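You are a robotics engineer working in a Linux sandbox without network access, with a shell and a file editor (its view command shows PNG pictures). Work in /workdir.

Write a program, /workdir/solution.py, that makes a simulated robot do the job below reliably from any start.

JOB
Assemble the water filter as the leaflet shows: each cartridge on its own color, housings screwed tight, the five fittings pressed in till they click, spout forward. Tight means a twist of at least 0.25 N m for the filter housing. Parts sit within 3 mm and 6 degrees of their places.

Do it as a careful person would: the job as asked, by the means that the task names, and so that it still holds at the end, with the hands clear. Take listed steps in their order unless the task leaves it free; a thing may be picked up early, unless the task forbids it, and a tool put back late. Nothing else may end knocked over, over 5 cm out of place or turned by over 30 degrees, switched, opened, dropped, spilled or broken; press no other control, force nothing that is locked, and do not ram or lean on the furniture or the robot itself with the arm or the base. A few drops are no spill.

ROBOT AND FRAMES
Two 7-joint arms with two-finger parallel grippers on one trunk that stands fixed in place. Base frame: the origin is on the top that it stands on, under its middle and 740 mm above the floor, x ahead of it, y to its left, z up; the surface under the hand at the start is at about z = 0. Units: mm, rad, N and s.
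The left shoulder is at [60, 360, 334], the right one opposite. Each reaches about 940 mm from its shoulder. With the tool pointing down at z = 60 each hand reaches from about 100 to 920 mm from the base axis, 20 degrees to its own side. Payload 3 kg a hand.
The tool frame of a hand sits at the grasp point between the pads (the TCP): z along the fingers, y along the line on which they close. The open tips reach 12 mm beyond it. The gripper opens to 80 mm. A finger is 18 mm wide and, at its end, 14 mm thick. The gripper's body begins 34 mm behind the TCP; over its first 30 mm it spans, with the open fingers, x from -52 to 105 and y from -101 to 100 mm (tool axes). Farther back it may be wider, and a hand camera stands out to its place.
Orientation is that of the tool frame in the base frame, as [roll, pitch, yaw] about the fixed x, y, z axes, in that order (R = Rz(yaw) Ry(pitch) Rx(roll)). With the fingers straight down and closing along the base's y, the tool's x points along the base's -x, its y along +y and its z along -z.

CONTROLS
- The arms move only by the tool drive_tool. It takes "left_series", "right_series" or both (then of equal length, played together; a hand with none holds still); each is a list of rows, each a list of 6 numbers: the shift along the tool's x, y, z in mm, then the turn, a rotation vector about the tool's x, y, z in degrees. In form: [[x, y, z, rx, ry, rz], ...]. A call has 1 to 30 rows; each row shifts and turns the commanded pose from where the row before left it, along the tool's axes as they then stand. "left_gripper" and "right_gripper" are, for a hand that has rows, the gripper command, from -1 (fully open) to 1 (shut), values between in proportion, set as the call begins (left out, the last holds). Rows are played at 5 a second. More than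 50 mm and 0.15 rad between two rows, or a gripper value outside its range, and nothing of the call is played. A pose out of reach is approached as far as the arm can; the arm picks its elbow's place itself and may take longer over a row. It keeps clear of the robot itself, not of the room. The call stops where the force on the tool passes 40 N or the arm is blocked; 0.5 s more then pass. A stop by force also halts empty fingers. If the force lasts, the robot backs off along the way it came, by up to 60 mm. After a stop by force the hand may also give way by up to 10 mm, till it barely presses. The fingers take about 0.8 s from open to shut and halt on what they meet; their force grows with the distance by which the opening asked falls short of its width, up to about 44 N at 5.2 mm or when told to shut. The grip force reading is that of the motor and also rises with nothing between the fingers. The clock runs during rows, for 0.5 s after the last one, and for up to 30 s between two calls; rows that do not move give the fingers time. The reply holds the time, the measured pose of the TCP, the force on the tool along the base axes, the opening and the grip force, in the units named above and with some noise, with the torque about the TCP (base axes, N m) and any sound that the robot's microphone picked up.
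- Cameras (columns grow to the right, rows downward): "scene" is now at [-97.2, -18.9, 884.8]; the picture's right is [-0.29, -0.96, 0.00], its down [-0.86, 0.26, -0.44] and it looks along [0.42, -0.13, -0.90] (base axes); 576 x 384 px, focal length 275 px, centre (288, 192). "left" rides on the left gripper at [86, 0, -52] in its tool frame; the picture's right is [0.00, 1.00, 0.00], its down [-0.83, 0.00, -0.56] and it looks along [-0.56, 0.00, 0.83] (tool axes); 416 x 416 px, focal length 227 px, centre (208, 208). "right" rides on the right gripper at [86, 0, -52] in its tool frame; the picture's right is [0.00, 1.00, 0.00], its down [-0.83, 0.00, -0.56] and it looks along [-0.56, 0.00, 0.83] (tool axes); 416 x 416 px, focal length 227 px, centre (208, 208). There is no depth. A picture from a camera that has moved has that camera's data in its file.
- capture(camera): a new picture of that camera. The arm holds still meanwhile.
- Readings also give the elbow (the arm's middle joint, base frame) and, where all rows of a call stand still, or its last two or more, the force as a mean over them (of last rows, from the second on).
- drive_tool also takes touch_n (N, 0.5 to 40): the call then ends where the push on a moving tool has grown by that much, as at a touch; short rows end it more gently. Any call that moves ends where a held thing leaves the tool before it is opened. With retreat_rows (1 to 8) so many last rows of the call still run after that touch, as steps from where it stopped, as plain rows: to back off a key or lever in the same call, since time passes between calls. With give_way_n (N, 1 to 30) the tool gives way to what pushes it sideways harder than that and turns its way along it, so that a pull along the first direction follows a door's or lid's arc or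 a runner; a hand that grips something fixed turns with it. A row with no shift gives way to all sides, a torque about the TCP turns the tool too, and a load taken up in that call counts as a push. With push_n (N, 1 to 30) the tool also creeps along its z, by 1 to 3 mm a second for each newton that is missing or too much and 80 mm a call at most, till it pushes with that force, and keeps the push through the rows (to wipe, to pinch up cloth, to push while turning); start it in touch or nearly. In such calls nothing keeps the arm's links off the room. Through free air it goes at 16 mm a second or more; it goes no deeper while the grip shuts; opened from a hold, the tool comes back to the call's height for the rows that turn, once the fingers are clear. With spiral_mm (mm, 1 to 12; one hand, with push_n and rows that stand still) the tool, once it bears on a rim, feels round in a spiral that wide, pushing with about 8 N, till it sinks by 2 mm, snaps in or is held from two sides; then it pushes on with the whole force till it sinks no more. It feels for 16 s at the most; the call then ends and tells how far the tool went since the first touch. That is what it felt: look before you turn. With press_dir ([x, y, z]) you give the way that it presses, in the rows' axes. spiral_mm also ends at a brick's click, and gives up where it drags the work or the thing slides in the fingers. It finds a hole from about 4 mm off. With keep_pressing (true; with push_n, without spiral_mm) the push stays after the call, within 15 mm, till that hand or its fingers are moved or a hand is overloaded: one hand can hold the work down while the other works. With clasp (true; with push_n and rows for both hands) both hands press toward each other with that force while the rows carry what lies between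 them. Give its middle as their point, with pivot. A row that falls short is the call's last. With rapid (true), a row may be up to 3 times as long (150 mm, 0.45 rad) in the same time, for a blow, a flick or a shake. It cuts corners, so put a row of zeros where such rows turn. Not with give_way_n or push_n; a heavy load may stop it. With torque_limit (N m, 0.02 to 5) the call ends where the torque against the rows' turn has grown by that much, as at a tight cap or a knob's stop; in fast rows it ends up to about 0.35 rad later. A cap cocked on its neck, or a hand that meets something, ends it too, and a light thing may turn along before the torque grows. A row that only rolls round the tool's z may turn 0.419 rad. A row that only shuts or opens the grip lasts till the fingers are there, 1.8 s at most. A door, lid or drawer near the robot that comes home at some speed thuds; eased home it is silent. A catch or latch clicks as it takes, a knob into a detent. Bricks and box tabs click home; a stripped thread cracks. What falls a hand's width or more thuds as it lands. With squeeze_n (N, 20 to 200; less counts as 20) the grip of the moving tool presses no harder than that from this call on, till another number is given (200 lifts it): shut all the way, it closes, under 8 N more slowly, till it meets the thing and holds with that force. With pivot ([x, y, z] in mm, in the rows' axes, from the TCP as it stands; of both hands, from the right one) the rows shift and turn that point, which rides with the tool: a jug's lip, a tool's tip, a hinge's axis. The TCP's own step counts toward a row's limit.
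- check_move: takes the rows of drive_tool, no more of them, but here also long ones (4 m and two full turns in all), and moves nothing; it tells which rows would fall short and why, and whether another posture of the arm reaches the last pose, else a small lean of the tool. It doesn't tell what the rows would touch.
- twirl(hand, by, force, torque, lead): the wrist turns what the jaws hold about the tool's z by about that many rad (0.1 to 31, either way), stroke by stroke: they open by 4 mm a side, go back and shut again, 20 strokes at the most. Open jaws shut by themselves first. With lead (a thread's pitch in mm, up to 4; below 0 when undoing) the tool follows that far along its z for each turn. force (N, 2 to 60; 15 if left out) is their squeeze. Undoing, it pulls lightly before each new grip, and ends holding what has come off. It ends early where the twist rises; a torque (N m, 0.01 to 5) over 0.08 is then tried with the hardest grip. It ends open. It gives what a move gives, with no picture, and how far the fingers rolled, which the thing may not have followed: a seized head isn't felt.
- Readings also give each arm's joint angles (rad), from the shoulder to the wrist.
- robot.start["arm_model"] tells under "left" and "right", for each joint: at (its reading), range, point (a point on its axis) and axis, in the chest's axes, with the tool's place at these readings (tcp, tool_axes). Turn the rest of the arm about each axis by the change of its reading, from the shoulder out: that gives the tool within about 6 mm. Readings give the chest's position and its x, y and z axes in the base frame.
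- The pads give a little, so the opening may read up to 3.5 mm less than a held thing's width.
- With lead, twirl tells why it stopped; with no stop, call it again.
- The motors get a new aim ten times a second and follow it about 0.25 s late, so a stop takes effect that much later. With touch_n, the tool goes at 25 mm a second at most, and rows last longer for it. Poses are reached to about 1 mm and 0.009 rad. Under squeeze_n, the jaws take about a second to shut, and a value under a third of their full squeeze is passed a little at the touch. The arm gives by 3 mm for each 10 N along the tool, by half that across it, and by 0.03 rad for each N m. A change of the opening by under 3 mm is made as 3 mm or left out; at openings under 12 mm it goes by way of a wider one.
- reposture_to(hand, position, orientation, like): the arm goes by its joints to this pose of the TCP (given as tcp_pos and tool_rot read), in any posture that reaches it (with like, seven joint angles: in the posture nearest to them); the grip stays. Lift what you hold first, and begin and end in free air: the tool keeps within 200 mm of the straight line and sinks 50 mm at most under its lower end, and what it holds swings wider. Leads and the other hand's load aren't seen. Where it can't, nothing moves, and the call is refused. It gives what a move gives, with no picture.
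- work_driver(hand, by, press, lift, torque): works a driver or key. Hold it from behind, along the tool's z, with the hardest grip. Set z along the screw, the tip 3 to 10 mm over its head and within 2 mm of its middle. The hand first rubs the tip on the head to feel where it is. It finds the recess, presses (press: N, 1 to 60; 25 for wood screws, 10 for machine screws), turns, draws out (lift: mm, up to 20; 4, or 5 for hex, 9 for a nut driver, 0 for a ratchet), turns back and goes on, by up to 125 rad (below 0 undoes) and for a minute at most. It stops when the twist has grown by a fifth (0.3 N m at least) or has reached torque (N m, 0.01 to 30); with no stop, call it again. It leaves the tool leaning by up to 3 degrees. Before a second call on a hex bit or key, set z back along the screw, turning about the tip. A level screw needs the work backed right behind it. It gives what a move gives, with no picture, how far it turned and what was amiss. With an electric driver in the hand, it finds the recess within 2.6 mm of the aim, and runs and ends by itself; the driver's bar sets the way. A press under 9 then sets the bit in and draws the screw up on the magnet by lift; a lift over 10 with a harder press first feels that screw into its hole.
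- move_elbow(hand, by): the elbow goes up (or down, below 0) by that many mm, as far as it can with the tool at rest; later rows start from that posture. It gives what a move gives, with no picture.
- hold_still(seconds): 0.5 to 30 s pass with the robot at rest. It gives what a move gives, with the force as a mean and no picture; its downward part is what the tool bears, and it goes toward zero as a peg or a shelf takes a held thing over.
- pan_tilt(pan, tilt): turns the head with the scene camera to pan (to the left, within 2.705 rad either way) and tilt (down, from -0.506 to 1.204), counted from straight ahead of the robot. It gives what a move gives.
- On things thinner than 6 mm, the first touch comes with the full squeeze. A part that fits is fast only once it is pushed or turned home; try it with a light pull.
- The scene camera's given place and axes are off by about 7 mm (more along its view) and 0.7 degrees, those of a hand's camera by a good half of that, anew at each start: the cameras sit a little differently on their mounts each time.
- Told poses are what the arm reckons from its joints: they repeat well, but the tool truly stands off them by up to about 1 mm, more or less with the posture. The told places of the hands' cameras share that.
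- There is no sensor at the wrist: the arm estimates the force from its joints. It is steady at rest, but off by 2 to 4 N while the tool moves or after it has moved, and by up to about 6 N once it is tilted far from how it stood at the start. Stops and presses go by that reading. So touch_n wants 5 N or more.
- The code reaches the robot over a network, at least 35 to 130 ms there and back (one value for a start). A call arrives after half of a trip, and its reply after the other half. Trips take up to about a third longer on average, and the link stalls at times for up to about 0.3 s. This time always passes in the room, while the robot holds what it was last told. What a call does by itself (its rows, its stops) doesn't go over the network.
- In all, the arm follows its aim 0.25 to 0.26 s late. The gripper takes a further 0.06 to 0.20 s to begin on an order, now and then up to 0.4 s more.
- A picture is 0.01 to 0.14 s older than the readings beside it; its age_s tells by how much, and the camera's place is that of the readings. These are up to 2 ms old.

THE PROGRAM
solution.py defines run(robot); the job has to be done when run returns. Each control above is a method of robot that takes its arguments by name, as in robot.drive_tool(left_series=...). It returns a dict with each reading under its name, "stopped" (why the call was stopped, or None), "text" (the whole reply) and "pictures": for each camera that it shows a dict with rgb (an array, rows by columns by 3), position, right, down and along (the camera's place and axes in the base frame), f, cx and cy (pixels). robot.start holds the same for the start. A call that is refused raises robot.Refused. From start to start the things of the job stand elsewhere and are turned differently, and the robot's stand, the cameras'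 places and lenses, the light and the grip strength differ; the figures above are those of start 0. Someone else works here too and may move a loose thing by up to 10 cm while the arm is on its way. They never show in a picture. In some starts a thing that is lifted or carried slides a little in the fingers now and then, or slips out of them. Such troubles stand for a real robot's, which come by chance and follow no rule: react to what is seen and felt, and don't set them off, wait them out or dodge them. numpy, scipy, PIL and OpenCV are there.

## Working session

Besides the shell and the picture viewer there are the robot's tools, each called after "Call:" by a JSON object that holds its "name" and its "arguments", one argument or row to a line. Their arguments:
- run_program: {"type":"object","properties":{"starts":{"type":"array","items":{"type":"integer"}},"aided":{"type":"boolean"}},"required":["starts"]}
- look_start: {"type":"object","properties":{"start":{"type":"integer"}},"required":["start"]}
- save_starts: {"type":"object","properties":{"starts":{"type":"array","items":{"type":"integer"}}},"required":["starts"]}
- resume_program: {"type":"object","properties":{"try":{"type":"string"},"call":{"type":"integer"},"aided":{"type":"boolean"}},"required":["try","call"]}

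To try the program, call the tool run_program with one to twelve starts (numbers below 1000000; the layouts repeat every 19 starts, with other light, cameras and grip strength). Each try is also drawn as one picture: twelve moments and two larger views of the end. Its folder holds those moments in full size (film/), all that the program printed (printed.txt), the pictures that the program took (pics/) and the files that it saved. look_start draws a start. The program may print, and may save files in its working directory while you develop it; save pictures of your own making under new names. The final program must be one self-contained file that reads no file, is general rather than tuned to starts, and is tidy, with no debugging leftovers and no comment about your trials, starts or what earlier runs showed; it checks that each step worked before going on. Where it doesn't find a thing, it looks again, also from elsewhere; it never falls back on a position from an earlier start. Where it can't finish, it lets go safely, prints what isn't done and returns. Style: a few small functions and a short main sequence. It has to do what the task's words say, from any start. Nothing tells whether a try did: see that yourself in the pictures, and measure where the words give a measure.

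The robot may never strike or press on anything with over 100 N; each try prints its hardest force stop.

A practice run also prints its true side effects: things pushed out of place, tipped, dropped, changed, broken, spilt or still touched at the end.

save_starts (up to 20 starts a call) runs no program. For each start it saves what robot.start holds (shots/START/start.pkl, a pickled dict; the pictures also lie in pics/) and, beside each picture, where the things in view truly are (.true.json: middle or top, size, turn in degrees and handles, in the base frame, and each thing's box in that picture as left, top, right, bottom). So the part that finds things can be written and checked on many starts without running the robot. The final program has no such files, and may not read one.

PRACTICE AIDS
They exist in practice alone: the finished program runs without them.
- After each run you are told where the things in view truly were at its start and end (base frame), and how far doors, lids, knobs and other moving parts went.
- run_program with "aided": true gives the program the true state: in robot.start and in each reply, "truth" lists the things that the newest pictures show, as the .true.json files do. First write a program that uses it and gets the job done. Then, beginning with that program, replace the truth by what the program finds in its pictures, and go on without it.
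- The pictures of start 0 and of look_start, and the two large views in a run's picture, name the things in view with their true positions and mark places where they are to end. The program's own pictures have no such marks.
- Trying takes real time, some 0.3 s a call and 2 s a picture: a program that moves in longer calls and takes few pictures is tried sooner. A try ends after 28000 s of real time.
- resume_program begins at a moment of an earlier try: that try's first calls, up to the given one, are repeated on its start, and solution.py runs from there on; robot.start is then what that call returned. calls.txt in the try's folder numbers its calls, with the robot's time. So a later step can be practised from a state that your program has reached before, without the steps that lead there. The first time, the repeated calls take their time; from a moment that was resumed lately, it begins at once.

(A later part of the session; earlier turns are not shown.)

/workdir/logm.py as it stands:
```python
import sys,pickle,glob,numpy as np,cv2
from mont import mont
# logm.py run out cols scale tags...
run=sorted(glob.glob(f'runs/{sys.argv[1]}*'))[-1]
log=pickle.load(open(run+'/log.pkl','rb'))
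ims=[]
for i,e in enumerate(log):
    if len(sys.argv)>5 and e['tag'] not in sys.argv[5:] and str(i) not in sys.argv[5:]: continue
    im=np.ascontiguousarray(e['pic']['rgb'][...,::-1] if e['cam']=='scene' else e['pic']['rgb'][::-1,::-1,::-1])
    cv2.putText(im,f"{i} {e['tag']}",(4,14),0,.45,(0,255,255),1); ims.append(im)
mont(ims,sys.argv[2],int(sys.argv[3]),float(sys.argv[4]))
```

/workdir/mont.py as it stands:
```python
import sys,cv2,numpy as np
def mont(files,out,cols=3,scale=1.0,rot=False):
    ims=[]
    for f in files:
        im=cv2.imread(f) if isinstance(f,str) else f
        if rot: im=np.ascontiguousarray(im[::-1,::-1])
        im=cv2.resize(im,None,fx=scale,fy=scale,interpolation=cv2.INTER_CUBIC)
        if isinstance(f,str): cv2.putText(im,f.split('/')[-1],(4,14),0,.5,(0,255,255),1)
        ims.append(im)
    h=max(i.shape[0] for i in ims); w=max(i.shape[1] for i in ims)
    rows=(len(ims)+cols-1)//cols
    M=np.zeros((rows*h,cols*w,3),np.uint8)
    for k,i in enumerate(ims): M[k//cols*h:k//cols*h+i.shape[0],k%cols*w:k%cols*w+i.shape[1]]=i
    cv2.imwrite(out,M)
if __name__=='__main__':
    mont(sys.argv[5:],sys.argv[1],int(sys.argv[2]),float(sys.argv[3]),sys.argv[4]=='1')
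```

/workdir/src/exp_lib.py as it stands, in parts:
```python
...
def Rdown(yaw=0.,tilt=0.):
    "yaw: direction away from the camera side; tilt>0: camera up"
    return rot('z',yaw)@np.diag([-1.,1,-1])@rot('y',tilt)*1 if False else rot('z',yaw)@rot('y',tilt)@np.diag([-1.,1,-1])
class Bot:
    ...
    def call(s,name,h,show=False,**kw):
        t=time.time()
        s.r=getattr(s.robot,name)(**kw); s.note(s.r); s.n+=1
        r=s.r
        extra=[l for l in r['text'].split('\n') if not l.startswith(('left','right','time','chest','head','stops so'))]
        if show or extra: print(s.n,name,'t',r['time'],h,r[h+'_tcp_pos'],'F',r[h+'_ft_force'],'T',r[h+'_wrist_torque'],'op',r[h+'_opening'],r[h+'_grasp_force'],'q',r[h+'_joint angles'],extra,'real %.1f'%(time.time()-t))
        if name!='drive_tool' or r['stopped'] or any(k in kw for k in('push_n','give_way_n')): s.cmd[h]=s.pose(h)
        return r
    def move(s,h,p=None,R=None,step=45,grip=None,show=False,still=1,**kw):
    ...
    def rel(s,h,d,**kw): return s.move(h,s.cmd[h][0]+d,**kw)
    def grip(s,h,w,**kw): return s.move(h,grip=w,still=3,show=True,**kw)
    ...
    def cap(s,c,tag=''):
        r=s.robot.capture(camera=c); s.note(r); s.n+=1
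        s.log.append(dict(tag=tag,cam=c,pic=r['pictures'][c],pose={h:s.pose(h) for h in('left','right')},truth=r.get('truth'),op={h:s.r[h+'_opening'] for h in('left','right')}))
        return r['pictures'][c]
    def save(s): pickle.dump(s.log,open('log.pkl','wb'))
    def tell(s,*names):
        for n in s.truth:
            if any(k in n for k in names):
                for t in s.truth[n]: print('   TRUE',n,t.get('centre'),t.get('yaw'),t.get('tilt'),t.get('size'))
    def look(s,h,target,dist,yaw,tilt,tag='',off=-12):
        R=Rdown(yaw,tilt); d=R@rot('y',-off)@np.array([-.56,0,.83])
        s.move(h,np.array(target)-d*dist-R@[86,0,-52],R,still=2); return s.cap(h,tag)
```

View /workdir/v/a.png

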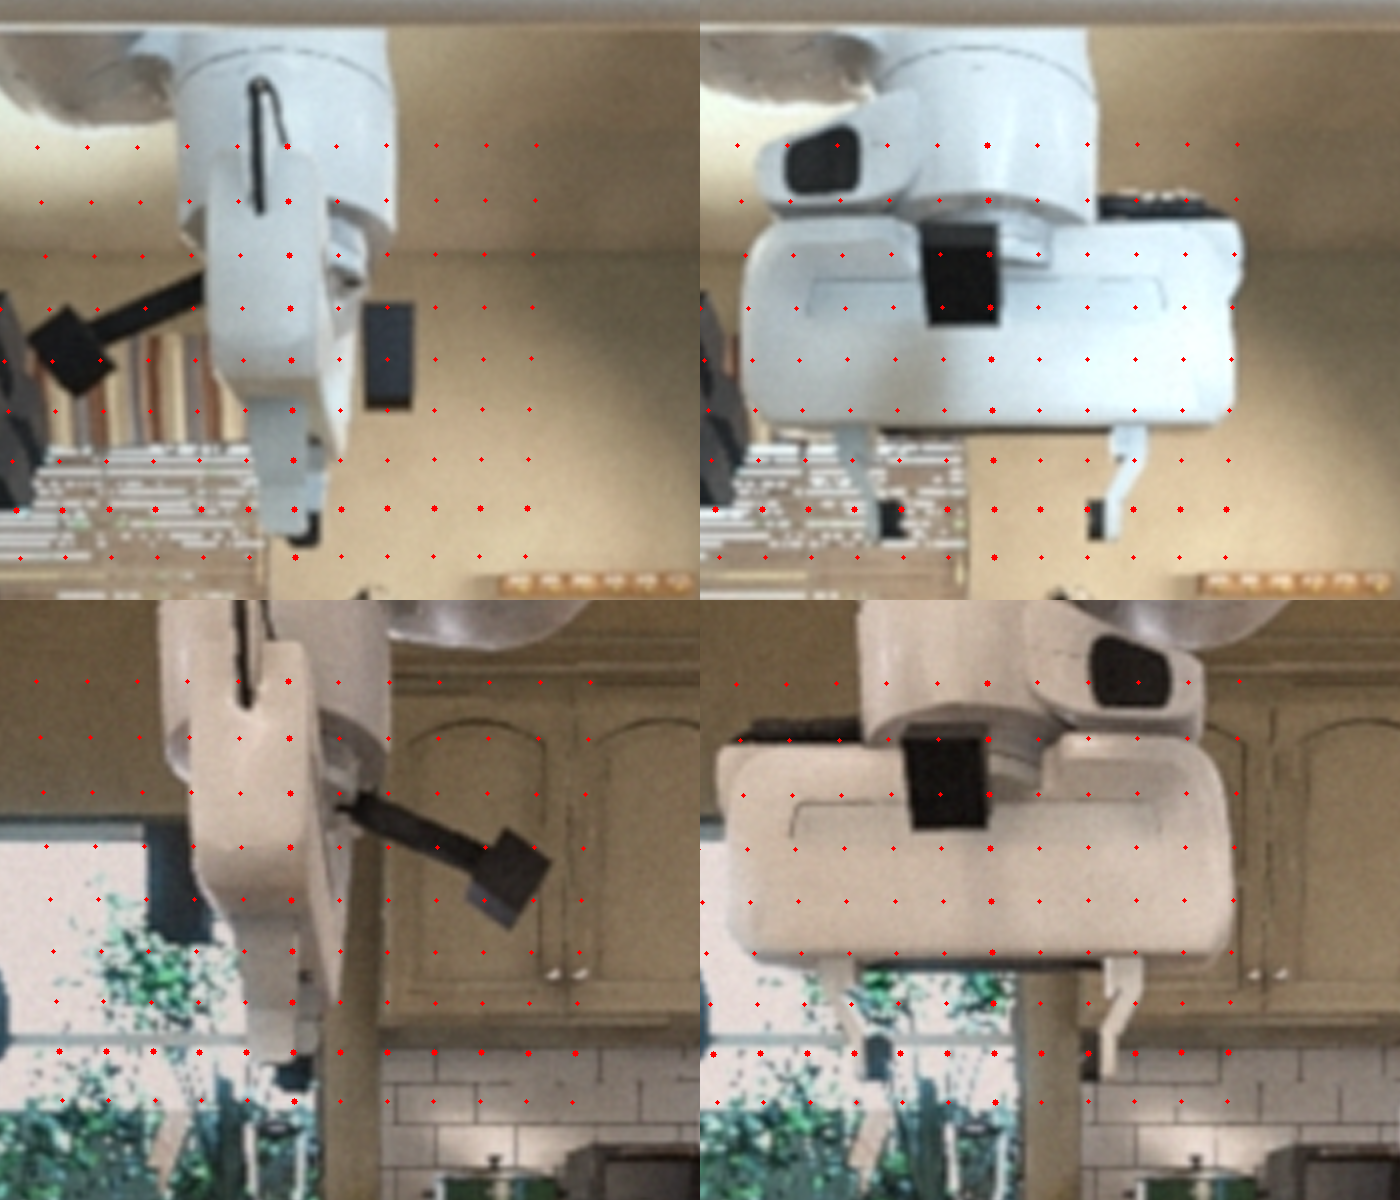

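```bash
cd /workdir; cat > ba.py <<'EOF'
import pickle,numpy as np,cv2,sys,glob
from scipy.optimize import least_squares
from scipy.spatial.transform import Rotation as Rot
np.set_printoptions(precision=2,suppress=True,linewidth=170)
def load(run): return pickle.load(open(sorted(glob.glob(f'runs/{run}*'))[-1]+'/log.pkl','rb'))
def cam(p,x=np.zeros(6)):
    A=np.c_[p['right'],p['down'],p['along']]; u,_,v=np.linalg.svd(A); A=u@v
    return np.array(p['position'])+A@x[:3], A@Rot.from_rotvec(np.radians(x[3:6])).as_matrix()
def rays(p,uv,x):
    o,A=cam(p,x); d=(uv+.5-[p['cx'],p['cy']])/p['f']
    if len(x)>6: d=d*(1+x[6]*(d**2).sum(1,keepdims=True)+x[7])
    d=np.c_[d,np.ones(len(d))]@A.T; return o,d/np.linalg.norm(d,axis=1,keepdims=True)
def proj(p,X,x):
    o,A=cam(p,x); d=(np.asarray(X)-o)@A; return d[...,:2]/d[...,2:]*p['f']+[p['cx']-.5,p['cy']-.5]
def calib(pics,n=6):
    s=cv2.SIFT_create(contrastThreshold=.015,enable_precise_upscale=True); m=np.full((416,416),255,np.uint8); m[270:]=0
    F=[s.detectAndCompute(cv2.cvtColor(p['rgb'],cv2.COLOR_RGB2GRAY),m) for p in pics]
    pairs=[]
    for i in range(len(pics)):
        for j in range(i):
            if np.linalg.norm(pics[i]['position']-pics[j]['position'])<15: continue
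            ms=[a for a,b in cv2.BFMatcher().knnMatch(F[i][1],F[j][1],k=2) if a.distance<.72*b.distance]
            if ms: pairs.append((i,j,np.array([F[i][0][a.queryIdx].pt for a in ms]),np.array([F[j][0][a.trainIdx].pt for a in ms])))
    def res(x):
        out=[]
        for i,j,a,b in pairs:
            o,d=rays(pics[i],a,x);o2,d2=rays(pics[j],b,x);t=(o2-o)/np.linalg.norm(o2-o)
            out.append(np.cross(d,d2)@t*227/np.sqrt((np.cross(t,d)**2).sum(1)+(np.cross(t,d2)**2).sum(1)))
        return np.r_[np.concatenate(out),x[:3]/10]
    x=np.zeros(n)
    for fs in (3,1,.3): r=least_squares(res,x,loss='cauchy',f_scale=fs); x=r.x
    e=np.abs(res(x)); print('cal',x,'n',len(e),(e<.6).sum(),'med',np.median(e[e<2]), 'sd',np.sqrt(np.diag(np.linalg.inv(r.jac.T@r.jac)))*.25)
    return x
def tri(obs,x):
    A=np.zeros((3,3));b=np.zeros(3)
    for p,uv in obs:
        o,d=rays(p,np.array([uv],float),x);M=np.eye(3)-np.outer(d[0],d[0]);A+=M;b+=M@o
    return np.linalg.solve(A,b)
def side(p,x,O,ex,ey,rx,ry,s=10,grid=5):
    "rectified view of the plane through O"
    U,V=np.meshgrid(np.arange(rx[0]*s,rx[1]*s)/s,np.arange(ry[1]*s,ry[0]*s,-1)/s)
    uv=proj(p,np.array(O)+U[...,None]*np.array(ex)+V[...,None]*np.array(ey),x).astype('f4')
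    im=cv2.remap(p['rgb'][...,::-1].copy(),uv[...,0],uv[...,1],cv2.INTER_CUBIC)
    for u in range(-300,300,grid):
        for v in range(-300,300,grid):
            cv2.circle(im,(int((u-rx[0])*s),int((ry[1]-v)*s)),2 if u*v==0 else 1,(255,0,255) if u%(2*grid)==0 and v%(2*grid)==0 else (0,255,255),-1)
    return im
if __name__=='__main__':
    log=load(sys.argv[1]); pics=[e['pic'] for e in log if e['cam']==sys.argv[2]]
    print(calib(pics,8)[6:]*100); x=calib(pics); np.save(f'cal_{sys.argv[1]}_{sys.argv[2]}.npy',x)
EOF
python3 ba.py 004 right; python3 -c "
from ba import *
from mont import mont
log=load('004');x=np.load('cal_004_right.npy')
# mean of views rectified on several heights
ims=[]
for z in (40,52):
    a=[side(log[i]['pic'],x,[305,150,z],[0,-1,0],[1,0,0],(-140,140),(-75,75),5,10).astype(float) for i in (0,2,4)]
    ims.append(np.mean(a,0).astype('u1'))
mont(ims,'v/a.png',1,1)
"
```

```text
cal [      -0.     733407.27 -1082540.19       32.47      -12.83       41.82        0.         -1.  ] n 1291 1289 med 0.006466505829312433 sd [     2.5  433880.36 640584.79     11.29     43.61    142.14      0.        0.  ]
[   0. -100.]
cal [   0.17  150.71 -225.23    0.18   -0.01    0.12] n 1291 302 med 0.44834468224420254 sd [0.15 0.53 0.25 0.1  0.04 0.05]
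```

View /workdir/v/a.png

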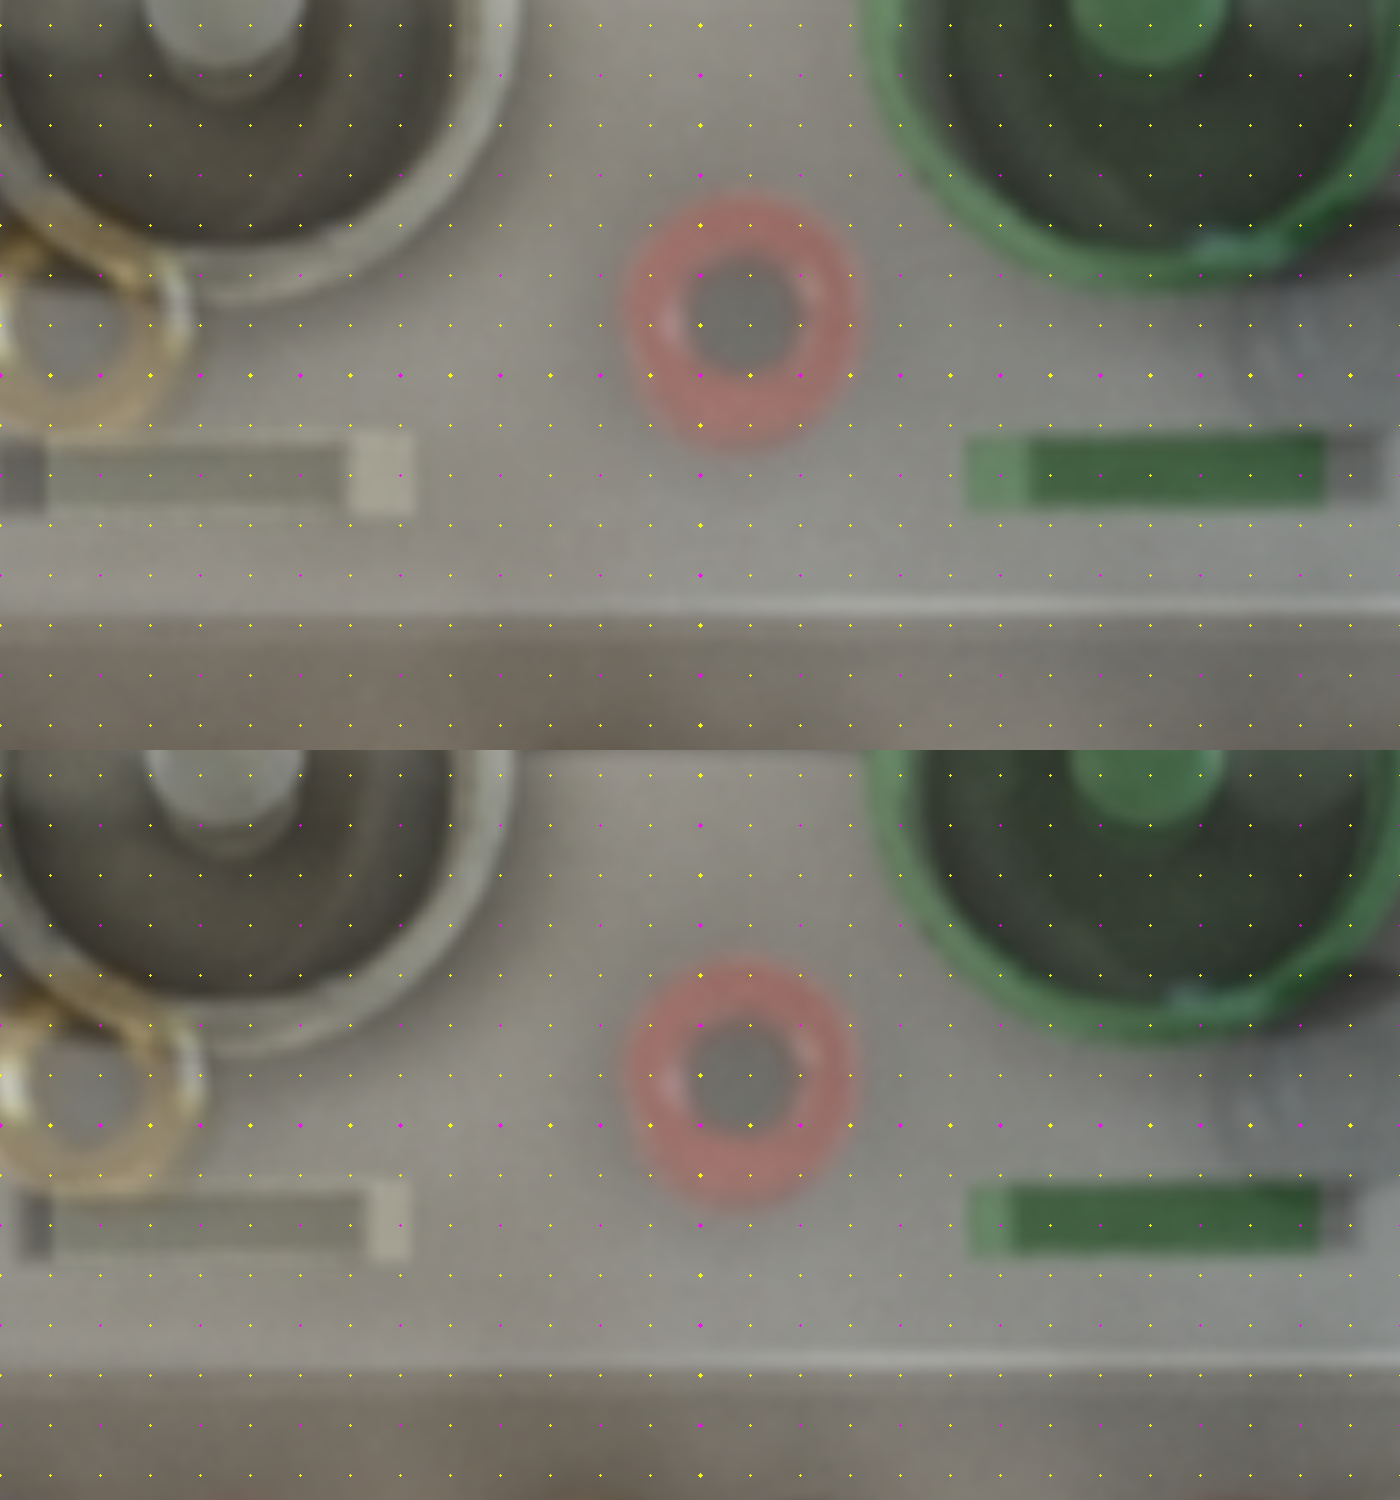

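```bash
cd /workdir; python3 - <<'EOF'
s=open('ba.py').read()
s=s.replace("    x=np.zeros(n)\n    for fs in (3,1,.3): r=least_squares(res,x,loss='cauchy',f_scale=fs); x=r.x",
"""    x=np.zeros(n); lim=np.array([12,12,12,2,2,2,.1,.1])[:n]
    for fs,gate in ((2,9),(.7,3),(.3,1.5)):
        e=np.abs(res(x)); k=0; new=[]
        for i,j,a,b in pairs:
            ok=e[k:k+len(a)]<gate; k+=len(a)
            if ok.sum()>4: new.append((i,j,a[ok],b[ok]))
        pairs=new
        r=least_squares(res,x,loss='cauchy',f_scale=fs,bounds=(-lim,lim)); x=r.x
    print([(i,j,len(a)) for i,j,a,b in pairs])""").replace('x[:3]/10]','x[:3]/100]')
open('ba.py','w').write(s)
EOF
python3 ba.py 004 right; python3 -c "
from ba import *
from mont import mont
log=load('004');x=np.load('cal_004_right.npy')
ims=[]
for z in (40,52):
    a=[side(log[i]['pic'],x,[305,150,z],[0,-1,0],[1,0,0],(-140,140),(-75,75),5,10).astype(float) for i in (0,2,4)]
    ims.append(np.mean(a,0).astype('u1'))
mont(ims,'v/a.png',1,.8)
"
```

```text
[(1, 0, 16), (2, 1, 30), (3, 0, 28), (3, 1, 9), (4, 0, 5), (4, 2, 10), (4, 3, 24), (6, 5, 18), (7, 5, 10), (7, 6, 30), (8, 5, 33), (8, 6, 8), (8, 7, 5), (9, 5, 14), (9, 6, 38), (9, 7, 44), (9, 8, 14), (10, 5, 6), (10, 6, 11), (10, 7, 41), (10, 8, 8), (10, 9, 21)]
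cal [  0.32 -10.42  12.     0.19  -0.11   0.26   0.     0.  ] n 426 314 med 0.2747402772911468 sd [ 0.19  9.62 14.06  0.1   0.05  0.06  0.    0.01]
[0.48 0.23]
[(1, 0, 16), (2, 1, 30), (3, 0, 28), (3, 1, 9), (4, 0, 5), (4, 2, 10), (4, 3, 24), (6, 5, 18), (7, 5, 10), (7, 6, 30), (8, 5, 33), (8, 6, 8), (8, 7, 5), (9, 5, 14), (9, 6, 38), (9, 7, 44), (9, 8, 13), (10, 5, 6), (10, 6, 11), (10, 7, 41), (10, 8, 8), (10, 9, 20)]
cal [  0.33 -11.05  12.     0.21  -0.11   0.27] n 424 315 med 0.2855256629703169 sd [ 0.18  9.57 13.99  0.1   0.05  0.06]
```

View /workdir/v/a.png

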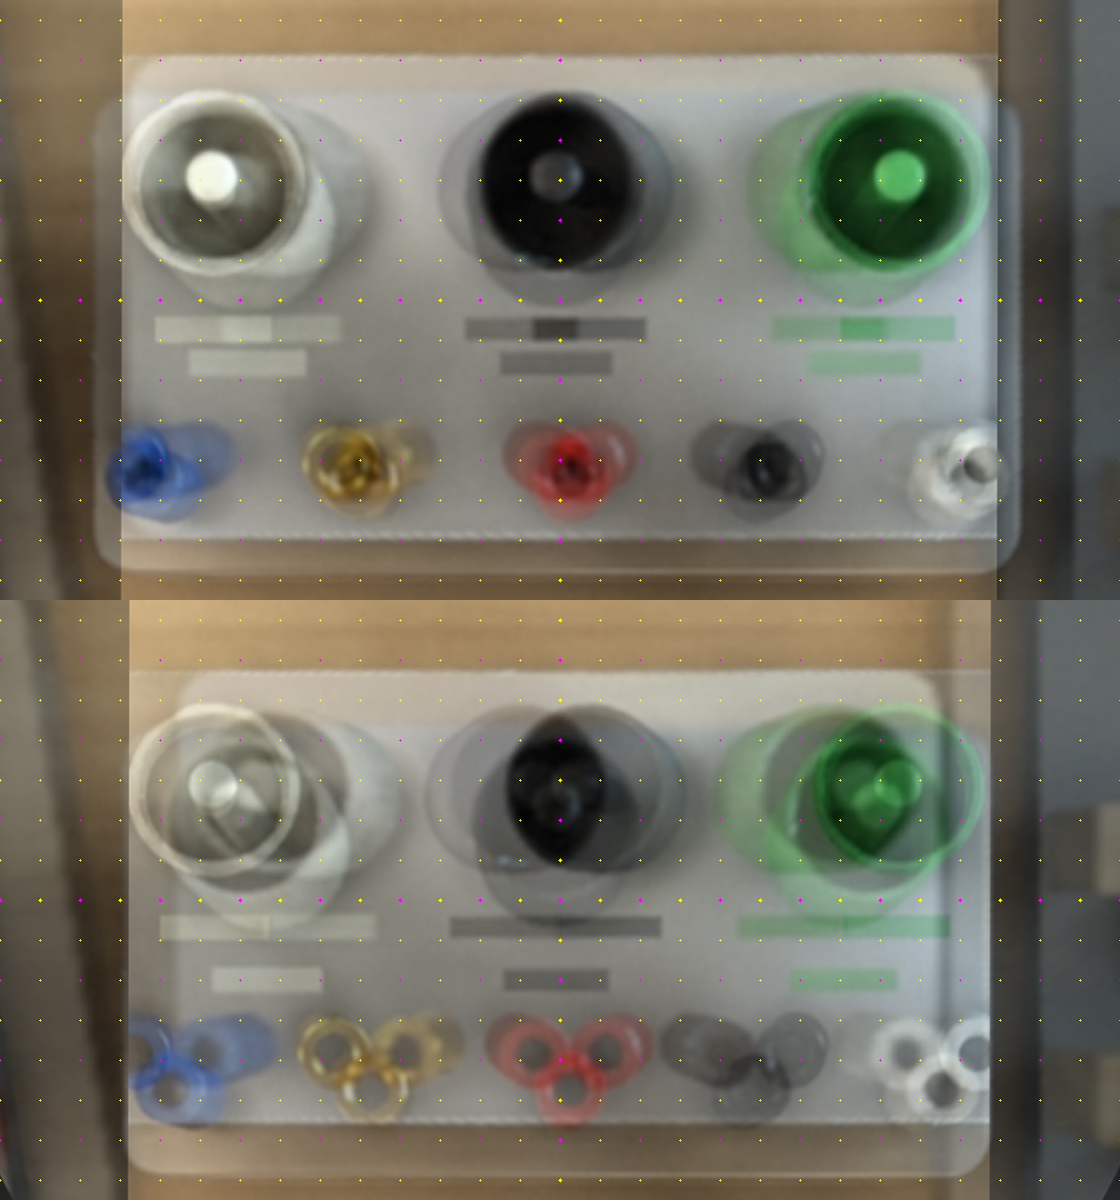

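```bash
cd /workdir; cat > t.py <<'EOF'
from ba import *
from mont import mont
log=load('004');x=np.load('cal_004_right.npy')
tz=np.array([0,-.56,.83]); x[:3]-=tz*(x[:3]@tz)
def sweep(xy,r,zs):
    c=[]
    for z in zs:
        a=np.array([side(log[i]['pic'],x,[xy[0],xy[1],z],[0,-1,0],[1,0,0],(-r,r),(-r,r),3,1000).astype(float) for i in range(5)])
        a/=a.mean((1,2),keepdims=True); c.append(a.std(0).mean())
    return zs[np.argmin(c)]
zs=np.arange(25,75,.25)
print('peg',sweep((336,65),8,zs),sweep((336,150),8,zs),'label',sweep((297,150),17,zs[:100]),'port',sweep((263,150),8,zs))
ims=[]
for z in (sweep((297,150),17,zs[:100]),sweep((263,150),8,zs),sweep((336,65),8,zs)):
    a=[side(log[i]['pic'],x,[305,150,z],[0,-1,0],[1,0,0],(-140,140),(-70,70),5,5).astype(float) for i in (0,2,4)]
    ims.append(np.median(a,0).astype('u1'))
mont(ims,'v/a.png',1,.9)
EOF
python3 t.py
```

```text
peg 56.0 55.25 label 34.0 port 47.25
```

View /workdir/v/a.png

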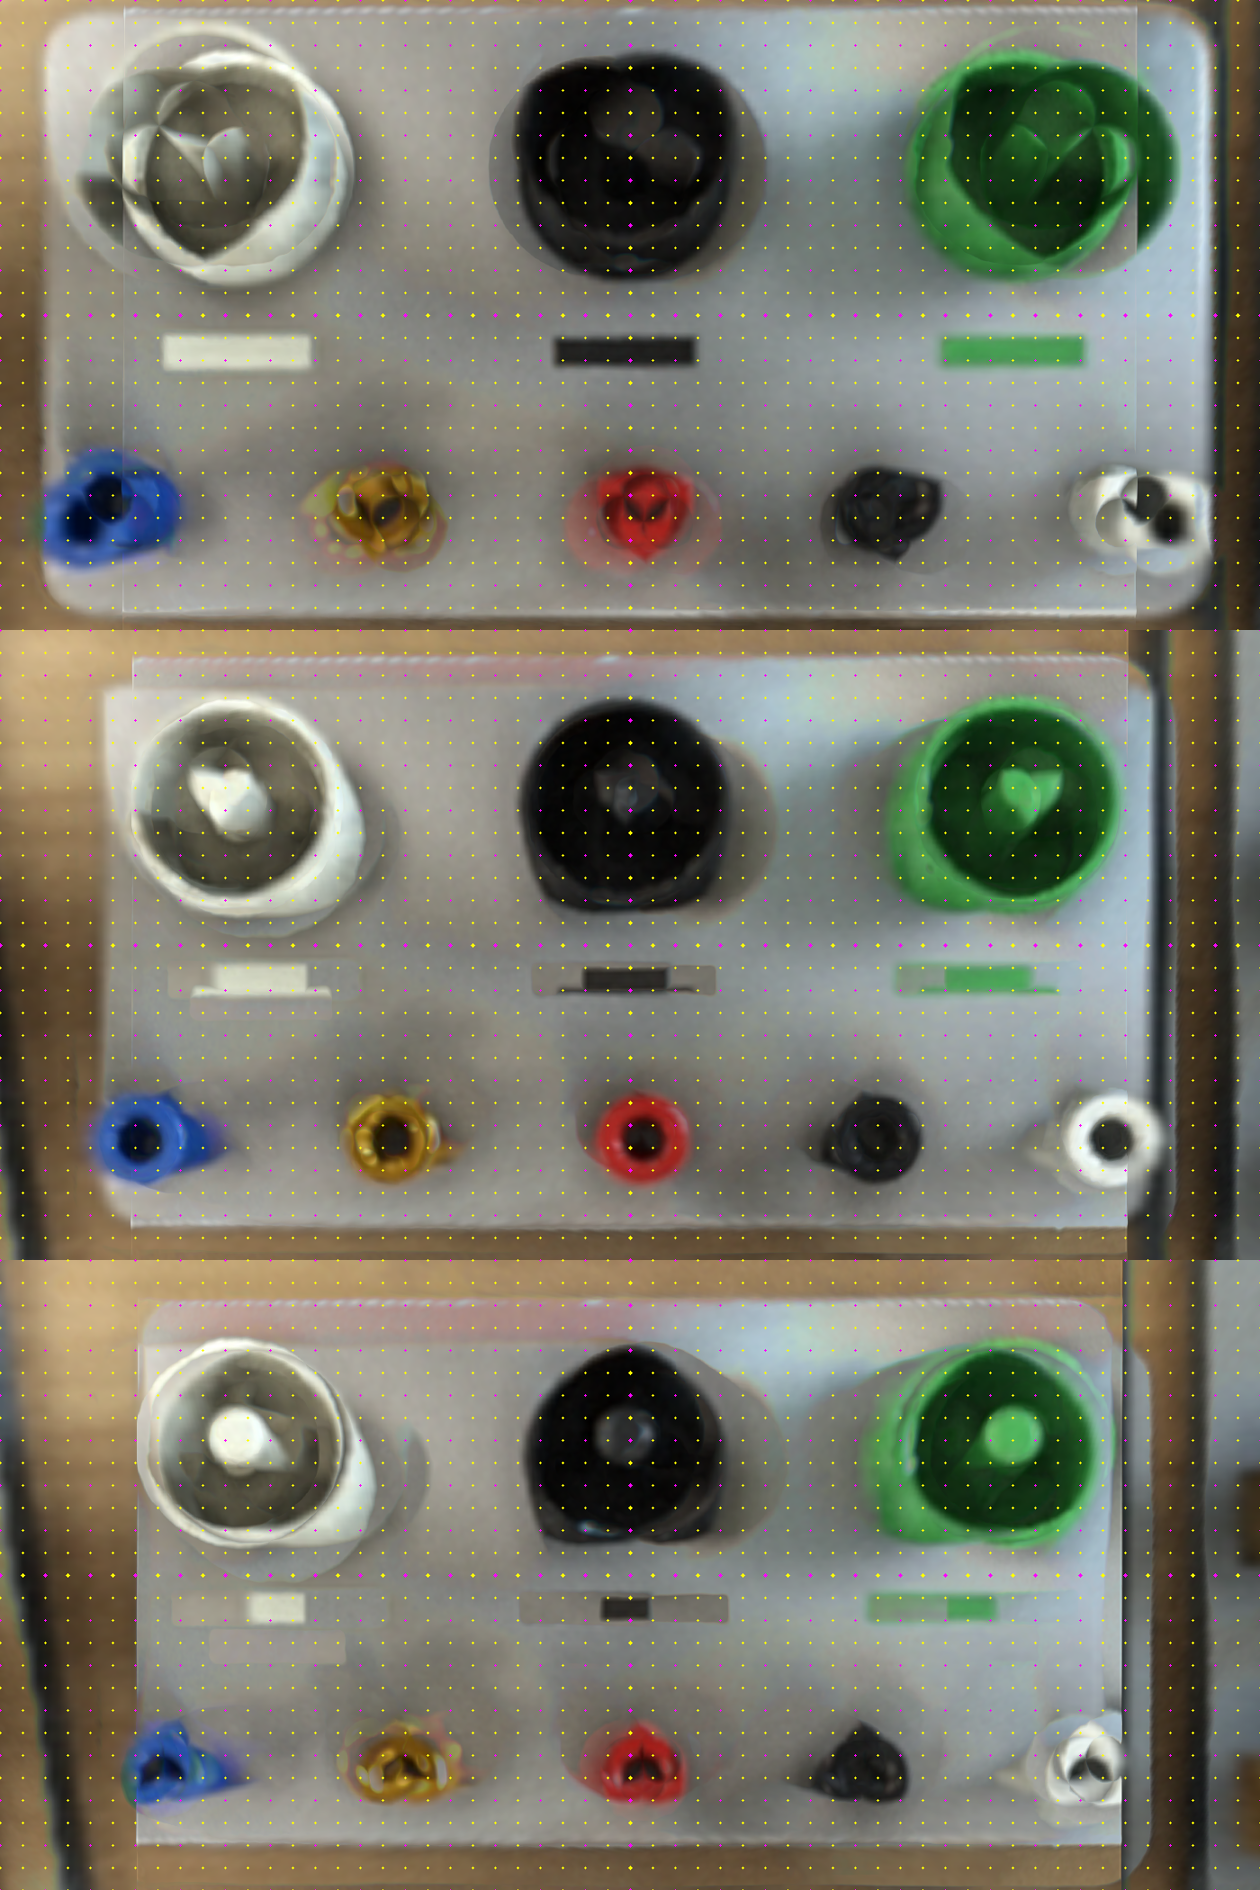

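```bash
cd /workdir; cat > e2.py <<'EOF'
def run(robot):
    b=Bot(robot); L,R='left','right'
    B=np.array([305,-50,0.])
    b.move(R,[400,-480,330],Rdown(0))
    b.move(L,[400,50,300],Rdown(0))
    for yaw,tilt in ((0,0),(-50,-20),(-90,10),(-90,-25),(0,-25)):
        b.look(L,B+[0,0,40],230,yaw,tilt,'base')
    b.move(L,B+[-10,40,100],Rdown(0),grip=0)
    for name,d in (('top',(-8,43)),('port',(-43,-3.5)),('peg',(32,0)),('rim',(32-22,0)),('table',(-100,0))):
        b.move(L,B+[d[0],d[1],80]); print(name)
        b.move(L,B+[d[0],d[1],5],touch_n=5,show=True); b.rel(L,[0,0,3],show=True,still=3); b.move(L,B+[d[0],d[1],85])
    ring=np.array([251,174,20.5])
    b.move(L,ring+[0,0,80],grip=80); b.cap(L,'ring')
    b.move(L,ring+[0,0,5]); b.cap(L,'ring')
    b.grip(L,64); b.grip(L,56); b.cap(L,'ring'); b.tell('ring')
    b.rel(L,[0,0,70],show=True); b.cap(L,'ring'); b.tell('ring')
    b.move(L,B+[32,86,75]); b.cap(L,'ring'); b.tell('ring')
    b.move(L,B+[32,86,45],touch_n=5,show=True); b.cap(L,'ring'); b.tell('ring')
    b.grip(L,70); b.rel(L,[0,0,60]); b.cap(L,'ring'); b.tell('ring')
    c=np.array([397,236,88.])
    b.rel(L,[0,0,50]); b.move(L,c+[0,0,50],grip=80);b.cap(L,'cart'); b.move(L,c+[0,0,-14]); b.grip(L,0); b.rel(L,[0,0,90]); b.cap(L,'cart'); b.tell('sedi')
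    b.move(L,B+[32,86,140]); b.cap(L,'cart')
    b.move(L,B+[32,86,80],touch_n=8,show=True); b.cap(L,'cart'); b.tell('sedi')
    b.move(L,still=10,push_n=20,show=True); b.cap(L,'cart'); b.tell('sedi')
    b.grip(L,60); b.rel(L,[0,0,60]); b.cap(L,'cart'); b.tell('sedi')
    b.move(L,[400,450,330])
    b.move(R,[400,-250,300],Rdown(0))
    for yaw,tilt in ((0,0),(50,-20),(90,-25)):
        b.look(R,B+[0,0,40],260,yaw,tilt,'base')
    c=np.array([377,-245,115.])
    b.move(R,c+[0,0,90],Rdown(0));b.cap(R,'hous'); b.move(R,c+[0,0,-2]); b.grip(R,0); b.rel(R,[0,0,130]); b.cap(R,'hous'); b.tell('hous')
    b.move(R,B+[32,86,235]); b.cap(R,'hous')
    b.move(R,B+[32,86,120],touch_n=6,show=True); b.cap(R,'hous'); b.tell('hous')
    for k in range(3):
        b.call('twirl',R,True,hand=R,by=12,force=30,torque=.35,lead=2); b.cap(R,'hous'); b.tell('hous','base','ring')
    b.grip(R,70); b.rel(R,[0,0,60]); b.cap(R,'hous')
    b.save()
EOF
cat src/exp_lib.py e2.py > solution.py
```

```text
(no output)
```

Call:
{"name": "run_program", "arguments": {
  "starts": [11],
  "aided": true
}}

```text
start 11: the program ran to its end; ended at 194 s after 92 calls; force stops 2, the hardest at 56 N; side effects: none; picture: runs/005_start11/film.png
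truly, at the start (base frame, mm): seal ring middle [255.0, 354.0, 21.0], turned -91.0 degrees; sediment cartridge middle [397.0, 236.0, 49.0], turned 87.0 degrees; seal ring middle [253.0, 264.0, 21.0], turned -91.0 degrees; carbon cartridge middle [432.0, -109.0, 39.0], turned -2.0 degrees; seal ring middle [251.0, 174.0, 21.0], turned -91.0 degrees; mineral cartridge middle [324.0, 390.0, 49.0], turned -147.0 degrees; filter housing middle [377.0, -245.0, 63.0], turned -164.0 degrees; filter housing middle [399.0, -328.0, 39.0], turned 171.0 degrees; filter housing middle [432.0, -417.0, 39.0], turned 120.0 degrees; inlet elbow middle [152.0, -215.0, 9.0], turned -66.0 degrees; pressure gauge middle [225.0, -244.0, 28.0], turned 149.0 degrees; tap knob middle [516.0, -413.0, 26.0], turned 126.0 degrees; filter spout middle [299.0, -422.0, 74.0], turned -90.0 degrees; water filter leaflet middle [645.0, -50.0, 133.0], turned -90.0 degrees; gray peg board middle [360.0, -338.0, 13.0], turned -90.0 degrees; red t-shirt middle [852.0, -388.0, 22.0], its own corners (two of the hem, then the upper outer ends) [[801.0, -395.0, 5.0], [820.0, -386.0, 2.0], [890.0, -445.0, 1.0], [768.0, -310.0, 1.0]], the middle of its top edge [900.0, -344.0, 2.0], 23% lying open
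truly, at the end (base frame, mm): seal ring middle [255.0, 354.0, 21.0], turned -91.0 degrees; sediment cartridge middle [336.0, 36.0, 78.0], turned 87.0 degrees; seal ring middle [253.0, 264.0, 21.0], turned -91.0 degrees; carbon cartridge middle [432.0, -109.0, 39.0], turned -2.0 degrees; seal ring middle [251.0, 174.0, 21.0], turned -100.0 degrees; mineral cartridge middle [324.0, 390.0, 49.0], turned -147.0 degrees; filter housing middle [336.0, 36.0, 97.0], turned -165.0 degrees; filter housing middle [399.0, -328.0, 39.0], turned 171.0 degrees; filter housing middle [432.0, -417.0, 39.0], turned 120.0 degrees; tap knob middle [516.0, -413.0, 26.0], turned 126.0 degrees; filter spout middle [299.0, -422.0, 74.0], turned -90.0 degrees; filter base middle [305.0, -50.0, 32.0], turned -90.0 degrees; gray rib board middle [358.0, 262.0, 9.0], turned -91.0 degrees; water filter leaflet middle [645.0, -50.0, 133.0], turned -90.0 degrees; gray peg board middle [360.0, -338.0, 13.0], turned -90.0 degrees
 housing [399.0, -328.0, 39.0] 171.0 90 [57.0, 57.0, 105.0]
   TRUE filter housing [432.0, -417.0, 39.0] 120.0 90 [57.0, 57.0, 105.0]
84 twirl t 164.1 right [336.3, 36.1, 153.3] F [-0.4, 1.4, -1.5] T [-0.21, -0.09, 0.05] op 52.3 0.0 q [-0.787, -0.611, 1.778, 2.393, 0.887, 0.827, -0.215] ['fingers rolled: 12.008', 'strokes: 5'] real 53.9
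   TRUE seal ring [255.0, 354.0, 21.0] -91.0 0 [59.0, 58.0, 5.0]
   TRUE seal ring [253.0, 264.0, 21.0] -91.0 0 [59.0, 58.0, 5.0]
   TRUE seal ring [251.0, 174.0, 21.0] -100.0 0 [59.0, 58.0, 5.0]
   TRUE filter housing [336.0, 36.0, 97.0] -133.0 0 [57.0, 57.0, 105.0]
   TRUE filter housing [399.0, -328.0, 39.0] 171.0 90 [57.0, 57.0, 105.0]
   TRUE filter housing [432.0, -417.0, 39.0] 120.0 90 [57.0, 57.0, 105.0]
   TRUE filter base [305.0, -50.0, 32.0] -90.0 0 [260.0, 136.0, 63.0]
86 twirl t 177.5 right [336.6, 35.9, 152.8] F [-0.5, 0.1, -1.4] T [0.0, -0.18, 0.01] op 52.3 0.1 q [-0.761, -0.707, 1.744, 2.382, 0.979, 0.894, 0.291] ['fingers rolled: 0.367', 'strokes: 2', 'stopped: the twist at the wrist rose to the torque asked for'] real 12.9
   TRUE seal ring [255.0, 354.0, 21.0] -91.0 0 [59.0, 58.0, 5.0]
   TRUE seal ring [253.0, 264.0, 21.0] -91.0 0 [59.0, 58.0, 5.0]
   TRUE seal ring [251.0, 174.0, 21.0] -100.0 0 [59.0, 58.0, 5.0]
   TRUE filter housing [336.0, 36.0, 97.0] -165.0 0 [57.0, 57.0, 105.0]
   TRUE filter housing [399.0, -328.0, 39.0] 171.0 90 [57.0, 57.0, 105.0]
   TRUE filter housing [432.0, -417.0, 39.0] 120.0 90 [57.0, 57.0, 105.0]
   TRUE filter base [305.0, -50.0, 32.0] -90.0 0 [260.0, 136.0, 63.0]
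88 twirl t 190.3 right [337.3, 35.9, 152.6] F [-1.4, -0.2, -0.6] T [-0.02, -0.24, 0.03] op 52.3 0.1 q [-0.766, -0.703, 1.747, 2.381, 0.974, 0.892, 0.304] ['fingers rolled: 0.017', 'strokes: 2', 'stopped: the twist at the wrist rose to the torque asked for'] real 12.0
   TRUE seal ring [255.0, 354.0, 21.0] -91.0 0 [59.0, 58.0, 5.0]
   TRUE seal ring [253.0, 264.0, 21.0] -91.0 0 [59.0, 58.0, 5.0]
   TRUE seal ring [251.0, 174.0, 21.0] -100.0 0 [59.0, 58.0, 5.0]
   TRUE filter housing [336.0, 36.0, 97.0] -165.0 0 [57.0, 57.0, 105.0]
   TRUE filter housing [399.0, -328.0, 39.0] 171.0 90 [57.0, 57.0, 105.0]
   TRUE filter housing [432.0, -417.0, 39.0] 120.0 90 [57.0, 57.0, 105.0]
   TRUE filter base [305.0, -50.0, 32.0] -90.0 0 [260.0, 136.0, 63.0]
90 drive_tool t 192.2 right [337.3, 35.9, 152.6] F [-1.4, -0.4, -0.5] T [0.01, -0.22, 0.02] op 70.3 0.0 q [-0.766, -0.703, 1.749, 2.381, 0.974, 0.892, 0.304] [] real 1.1
```

```bash
cd /workdir; grep -v "255.0, 354\|253.0, 264\|399.0, -328\|432.0, -417" runs/005*/printed.txt | sed 's/ q \[[^]]*\]//' | cut -c1-400 | head -64; python3 logm.py 005 v/a.png 5 1.0 ring cart hous
```

```text
top
15 drive_tool t 20.9 left [296.9, -6.7, 51.2] F [-0.7, 0.2, 3.9] T [0.01, 0.12, -0.03] op 0.0 31.5 ["stopped in row 1 (left hand): the force on the tool changed by as much as was asked; the commanded pose now lies on the row's line, as far along as the tool got"] real 1.5
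16 drive_tool t 22.3 left [296.7, -7.0, 54.1] F [0.0, 0.9, 1.1] T [0.11, -0.05, -0.14] op 0.0 32.2 [] real 1.0
port
19 drive_tool t 26.1 left [261.9, -53.8, 65.2] F [-1.2, 0.4, 2.6] T [-0.13, -0.14, -0.03] op 1.9 0.0 ['stopped in row 1 (left hand): the force on the tool passed its limit at 44 N (the readings are from after the stop); the commanded pose is now the measured one'] real 1.0
20 drive_tool t 27.5 left [261.8, -53.6, 68.2] F [-0.8, 0.8, 0.2] T [-0.02, -0.11, -0.21] op 0.0 0.0 [] real 0.9
peg
23 drive_tool t 31.0 left [337.1, -50.0, 75.1] F [-0.2, 2.0, 3.7] T [-0.27, 0.08, -0.05] op 0.0 0.1 ["stopped in row 1 (left hand): the force on the tool changed by as much as was asked; the commanded pose now lies on the row's line, as far along as the tool got"] real 0.9
24 drive_tool t 32.4 left [336.9, -50.0, 78.0] F [-0.8, 2.1, 1.7] T [-0.17, -0.1, -0.13] op 0.0 0.0 [] real 0.9
rim
27 drive_tool t 36.0 left [314.6, -50.0, 67.1] F [-1.0, 3.5, 6.7] T [-0.21, -0.04, -0.04] op 0.0 0.0 ["stopped in row 1 (left hand): the force on the tool changed by as much as was asked; the commanded pose now lies on the row's line, as far along as the tool got"] real 1.0
28 drive_tool t 37.4 left [314.7, -50.0, 69.4] F [-0.1, 1.8, 0.9] T [-0.2, 0.02, 0.0] op 0.0 0.1 [] real 0.9
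table
31 drive_tool t 43.5 left [205.5, -49.9, 12.1] F [-2.4, 1.4, 2.9] T [0.02, -0.3, 0.07] op 0.0 0.1 ['stopped in row 2 (left hand): the force on the tool passed its limit at 56 N (the readings are from after the stop); the commanded pose is now the measured one'] real 2.4
32 drive_tool t 44.9 left [205.5, -50.1, 14.6] F [-3.2, -0.7, 1.3] T [-0.01, -0.23, 0.06] op 0.0 0.0 [] real 0.9
38 drive_tool t 51.8 left [250.3, 173.3, 25.1] F [0.1, 0.5, 0.5] T [-0.04, -0.08, 0.07] op 64.1 0.1 [] real 1.2
39 drive_tool t 53.8 left [250.3, 173.3, 25.1] F [0.1, 0.3, 0.8] T [-0.03, -0.07, 0.08] op 56.4 1.6 [] real 2.8
   TRUE seal ring [251.0, 173.0, 21.0] -91.0 0 [59.0, 58.0, 5.0]
41 drive_tool t 55.3 left [250.4, 173.5, 95.2] F [-1.2, 0.7, -0.5] T [-0.16, -0.14, -0.13] op 56.4 0.7 [] real 1.7
   TRUE seal ring [251.0, 174.0, 83.0] -96.0 0 [59.0, 58.0, 5.0]
   TRUE seal ring [251.0, 174.0, 21.0] -100.0 0 [59.0, 58.0, 5.0]
45 drive_tool t 59.2 left [336.9, 36.1, 51.0] F [-1.9, 2.5, 2.8] T [-0.19, -0.04, -0.19] op 55.9 0.0 ["stopped in row 2 (left hand): the force on the tool changed by as much as was asked; the commanded pose now lies on the row's line, as far along as the tool got"] real 1.3
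   TRUE seal ring [251.0, 174.0, 21.0] -100.0 0 [59.0, 58.0, 5.0]
47 drive_tool t 60.9 left [336.9, 35.9, 51.0] F [-1.2, 2.6, 1.6] T [-0.19, -0.12, -0.18] op 70.1 0.1 [] real 1.2
   TRUE seal ring [251.0, 174.0, 21.0] -100.0 0 [59.0, 58.0, 5.0]
54 drive_tool t 68.7 left [396.7, 235.5, 74.4] F [-1.3, 0.8, 2.1] T [-0.11, 0.03, 0.14] op 37.9 40.9 [] real 2.1
   TRUE sediment cartridge [397.0, 236.0, 139.0] 87.0 0 [38.0, 38.0, 78.0]
59 drive_tool t 74.0 left [337.7, 35.2, 125.2] F [-2.0, 2.7, 2.3] T [-0.19, -0.12, 0.02] op 37.9 41.0 ["stopped in row 1 (left hand): the force on the tool changed by as much as was asked; the commanded pose now lies on the row's line, as far along as the tool got"] real 1.7
   TRUE sediment cartridge [338.0, 36.0, 100.0] 87.0 1 [38.0, 38.0, 78.0]
61 drive_tool t 76.9 left [336.0, 35.7, 103.6] F [-9.8, 7.5, 21.9] T [-0.46, 0.02, -0.02] op 37.9 41.0 [] real 3.5
   TRUE sediment cartridge [336.0, 36.0, 78.0] 87.0 1 [38.0, 38.0, 78.0]
63 drive_tool t 79.0 left [335.9, 35.7, 103.6] F [-0.7, 3.2, 2.3] T [-0.43, -0.08, 0.02] op 60.0 0.0 [] real 1.7
   TRUE sediment cartridge [335.0, 36.0, 78.0] 87.0 0 [38.0, 38.0, 78.0]
77 drive_tool t 100.3 right [376.7, -245.4, 112.4] F [-0.4, 0.0, -2.2] T [0.03, -0.1, 0.11] op 34.3 41.0 [] real 2.3
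   TRUE filter housing [377.0, -246.0, 192.0] -164.0 0 [57.0, 57.0, 105.0]
82 drive_tool t 108.5 right [335.4, 36.1, 158.1] F [-4.7, 0.0, 0.0] T [-0.01, -0.14, 0.25] op 34.1 41.5 ["stopped in row 3 (right hand): the force on the tool changed by as much as was asked; the commanded pose now lies on the row's line, as far along as the tool got"] real 4.8
   TRUE filter housing [336.0, 36.0, 103.0] -165.0 0 [57.0, 57.0, 105.0]
84 twirl t 164.1 right [336.3, 36.1, 153.3] F [-0.4, 1.4, -1.5] T [-0.21, -0.09, 0.05] op 52.3 0.0 ['fingers rolled: 12.008', 'strokes: 5'] real 53.9
   TRUE seal ring [251.0, 174.0, 21.0] -100.0 0 [59.0, 58.0, 5.0]
   TRUE filter housing [336.0, 36.0, 97.0] -133.0 0 [57.0, 57.0, 105.0]
   TRUE filter base [305.0, -50.0, 32.0] -90.0 0 [260.0, 136.0, 63.0]
86 twirl t 177.5 right [336.6, 35.9, 152.8] F [-0.5, 0.1, -1.4] T [0.0, -0.18, 0.01] op 52.3 0.1 ['fingers rolled: 0.367', 'strokes: 2', 'stopped: the twist at the wrist rose to the torque asked for'] real 12.9
   TRUE seal ring [251.0, 174.0, 21.0] -100.0 0 [59.0, 58.0, 5.0]
   TRUE filter housing [336.0, 36.0, 97.0] -165.0 0 [57.0, 57.0, 105.0]
   TRUE filter base [305.0, -50.0, 32.0] -90.0 0 [260.0, 136.0, 63.0]
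88 twirl t 190.3 right [337.3, 35.9, 152.6] F [-1.4, -0.2, -0.6] T [-0.02, -0.24, 0.03] op 52.3 0.1 ['fingers rolled: 0.017', 'strokes: 2', 'stopped: the twist at the wrist rose to the torque asked for'] real 12.0
   TRUE seal ring [251.0, 174.0, 21.0] -100.0 0 [59.0, 58.0, 5.0]
   TRUE filter housing [336.0, 36.0, 97.0] -165.0 0 [57.0, 57.0, 105.0]
   TRUE filter base [305.0, -50.0, 32.0] -90.0 0 [260.0, 136.0, 63.0]
90 drive_tool t 192.2 right [337.3, 35.9, 152.6] F [-1.4, -0.4, -0.5] T [0.01, -0.22, 0.02] op 70.3 0.0 [] real 1.1
```

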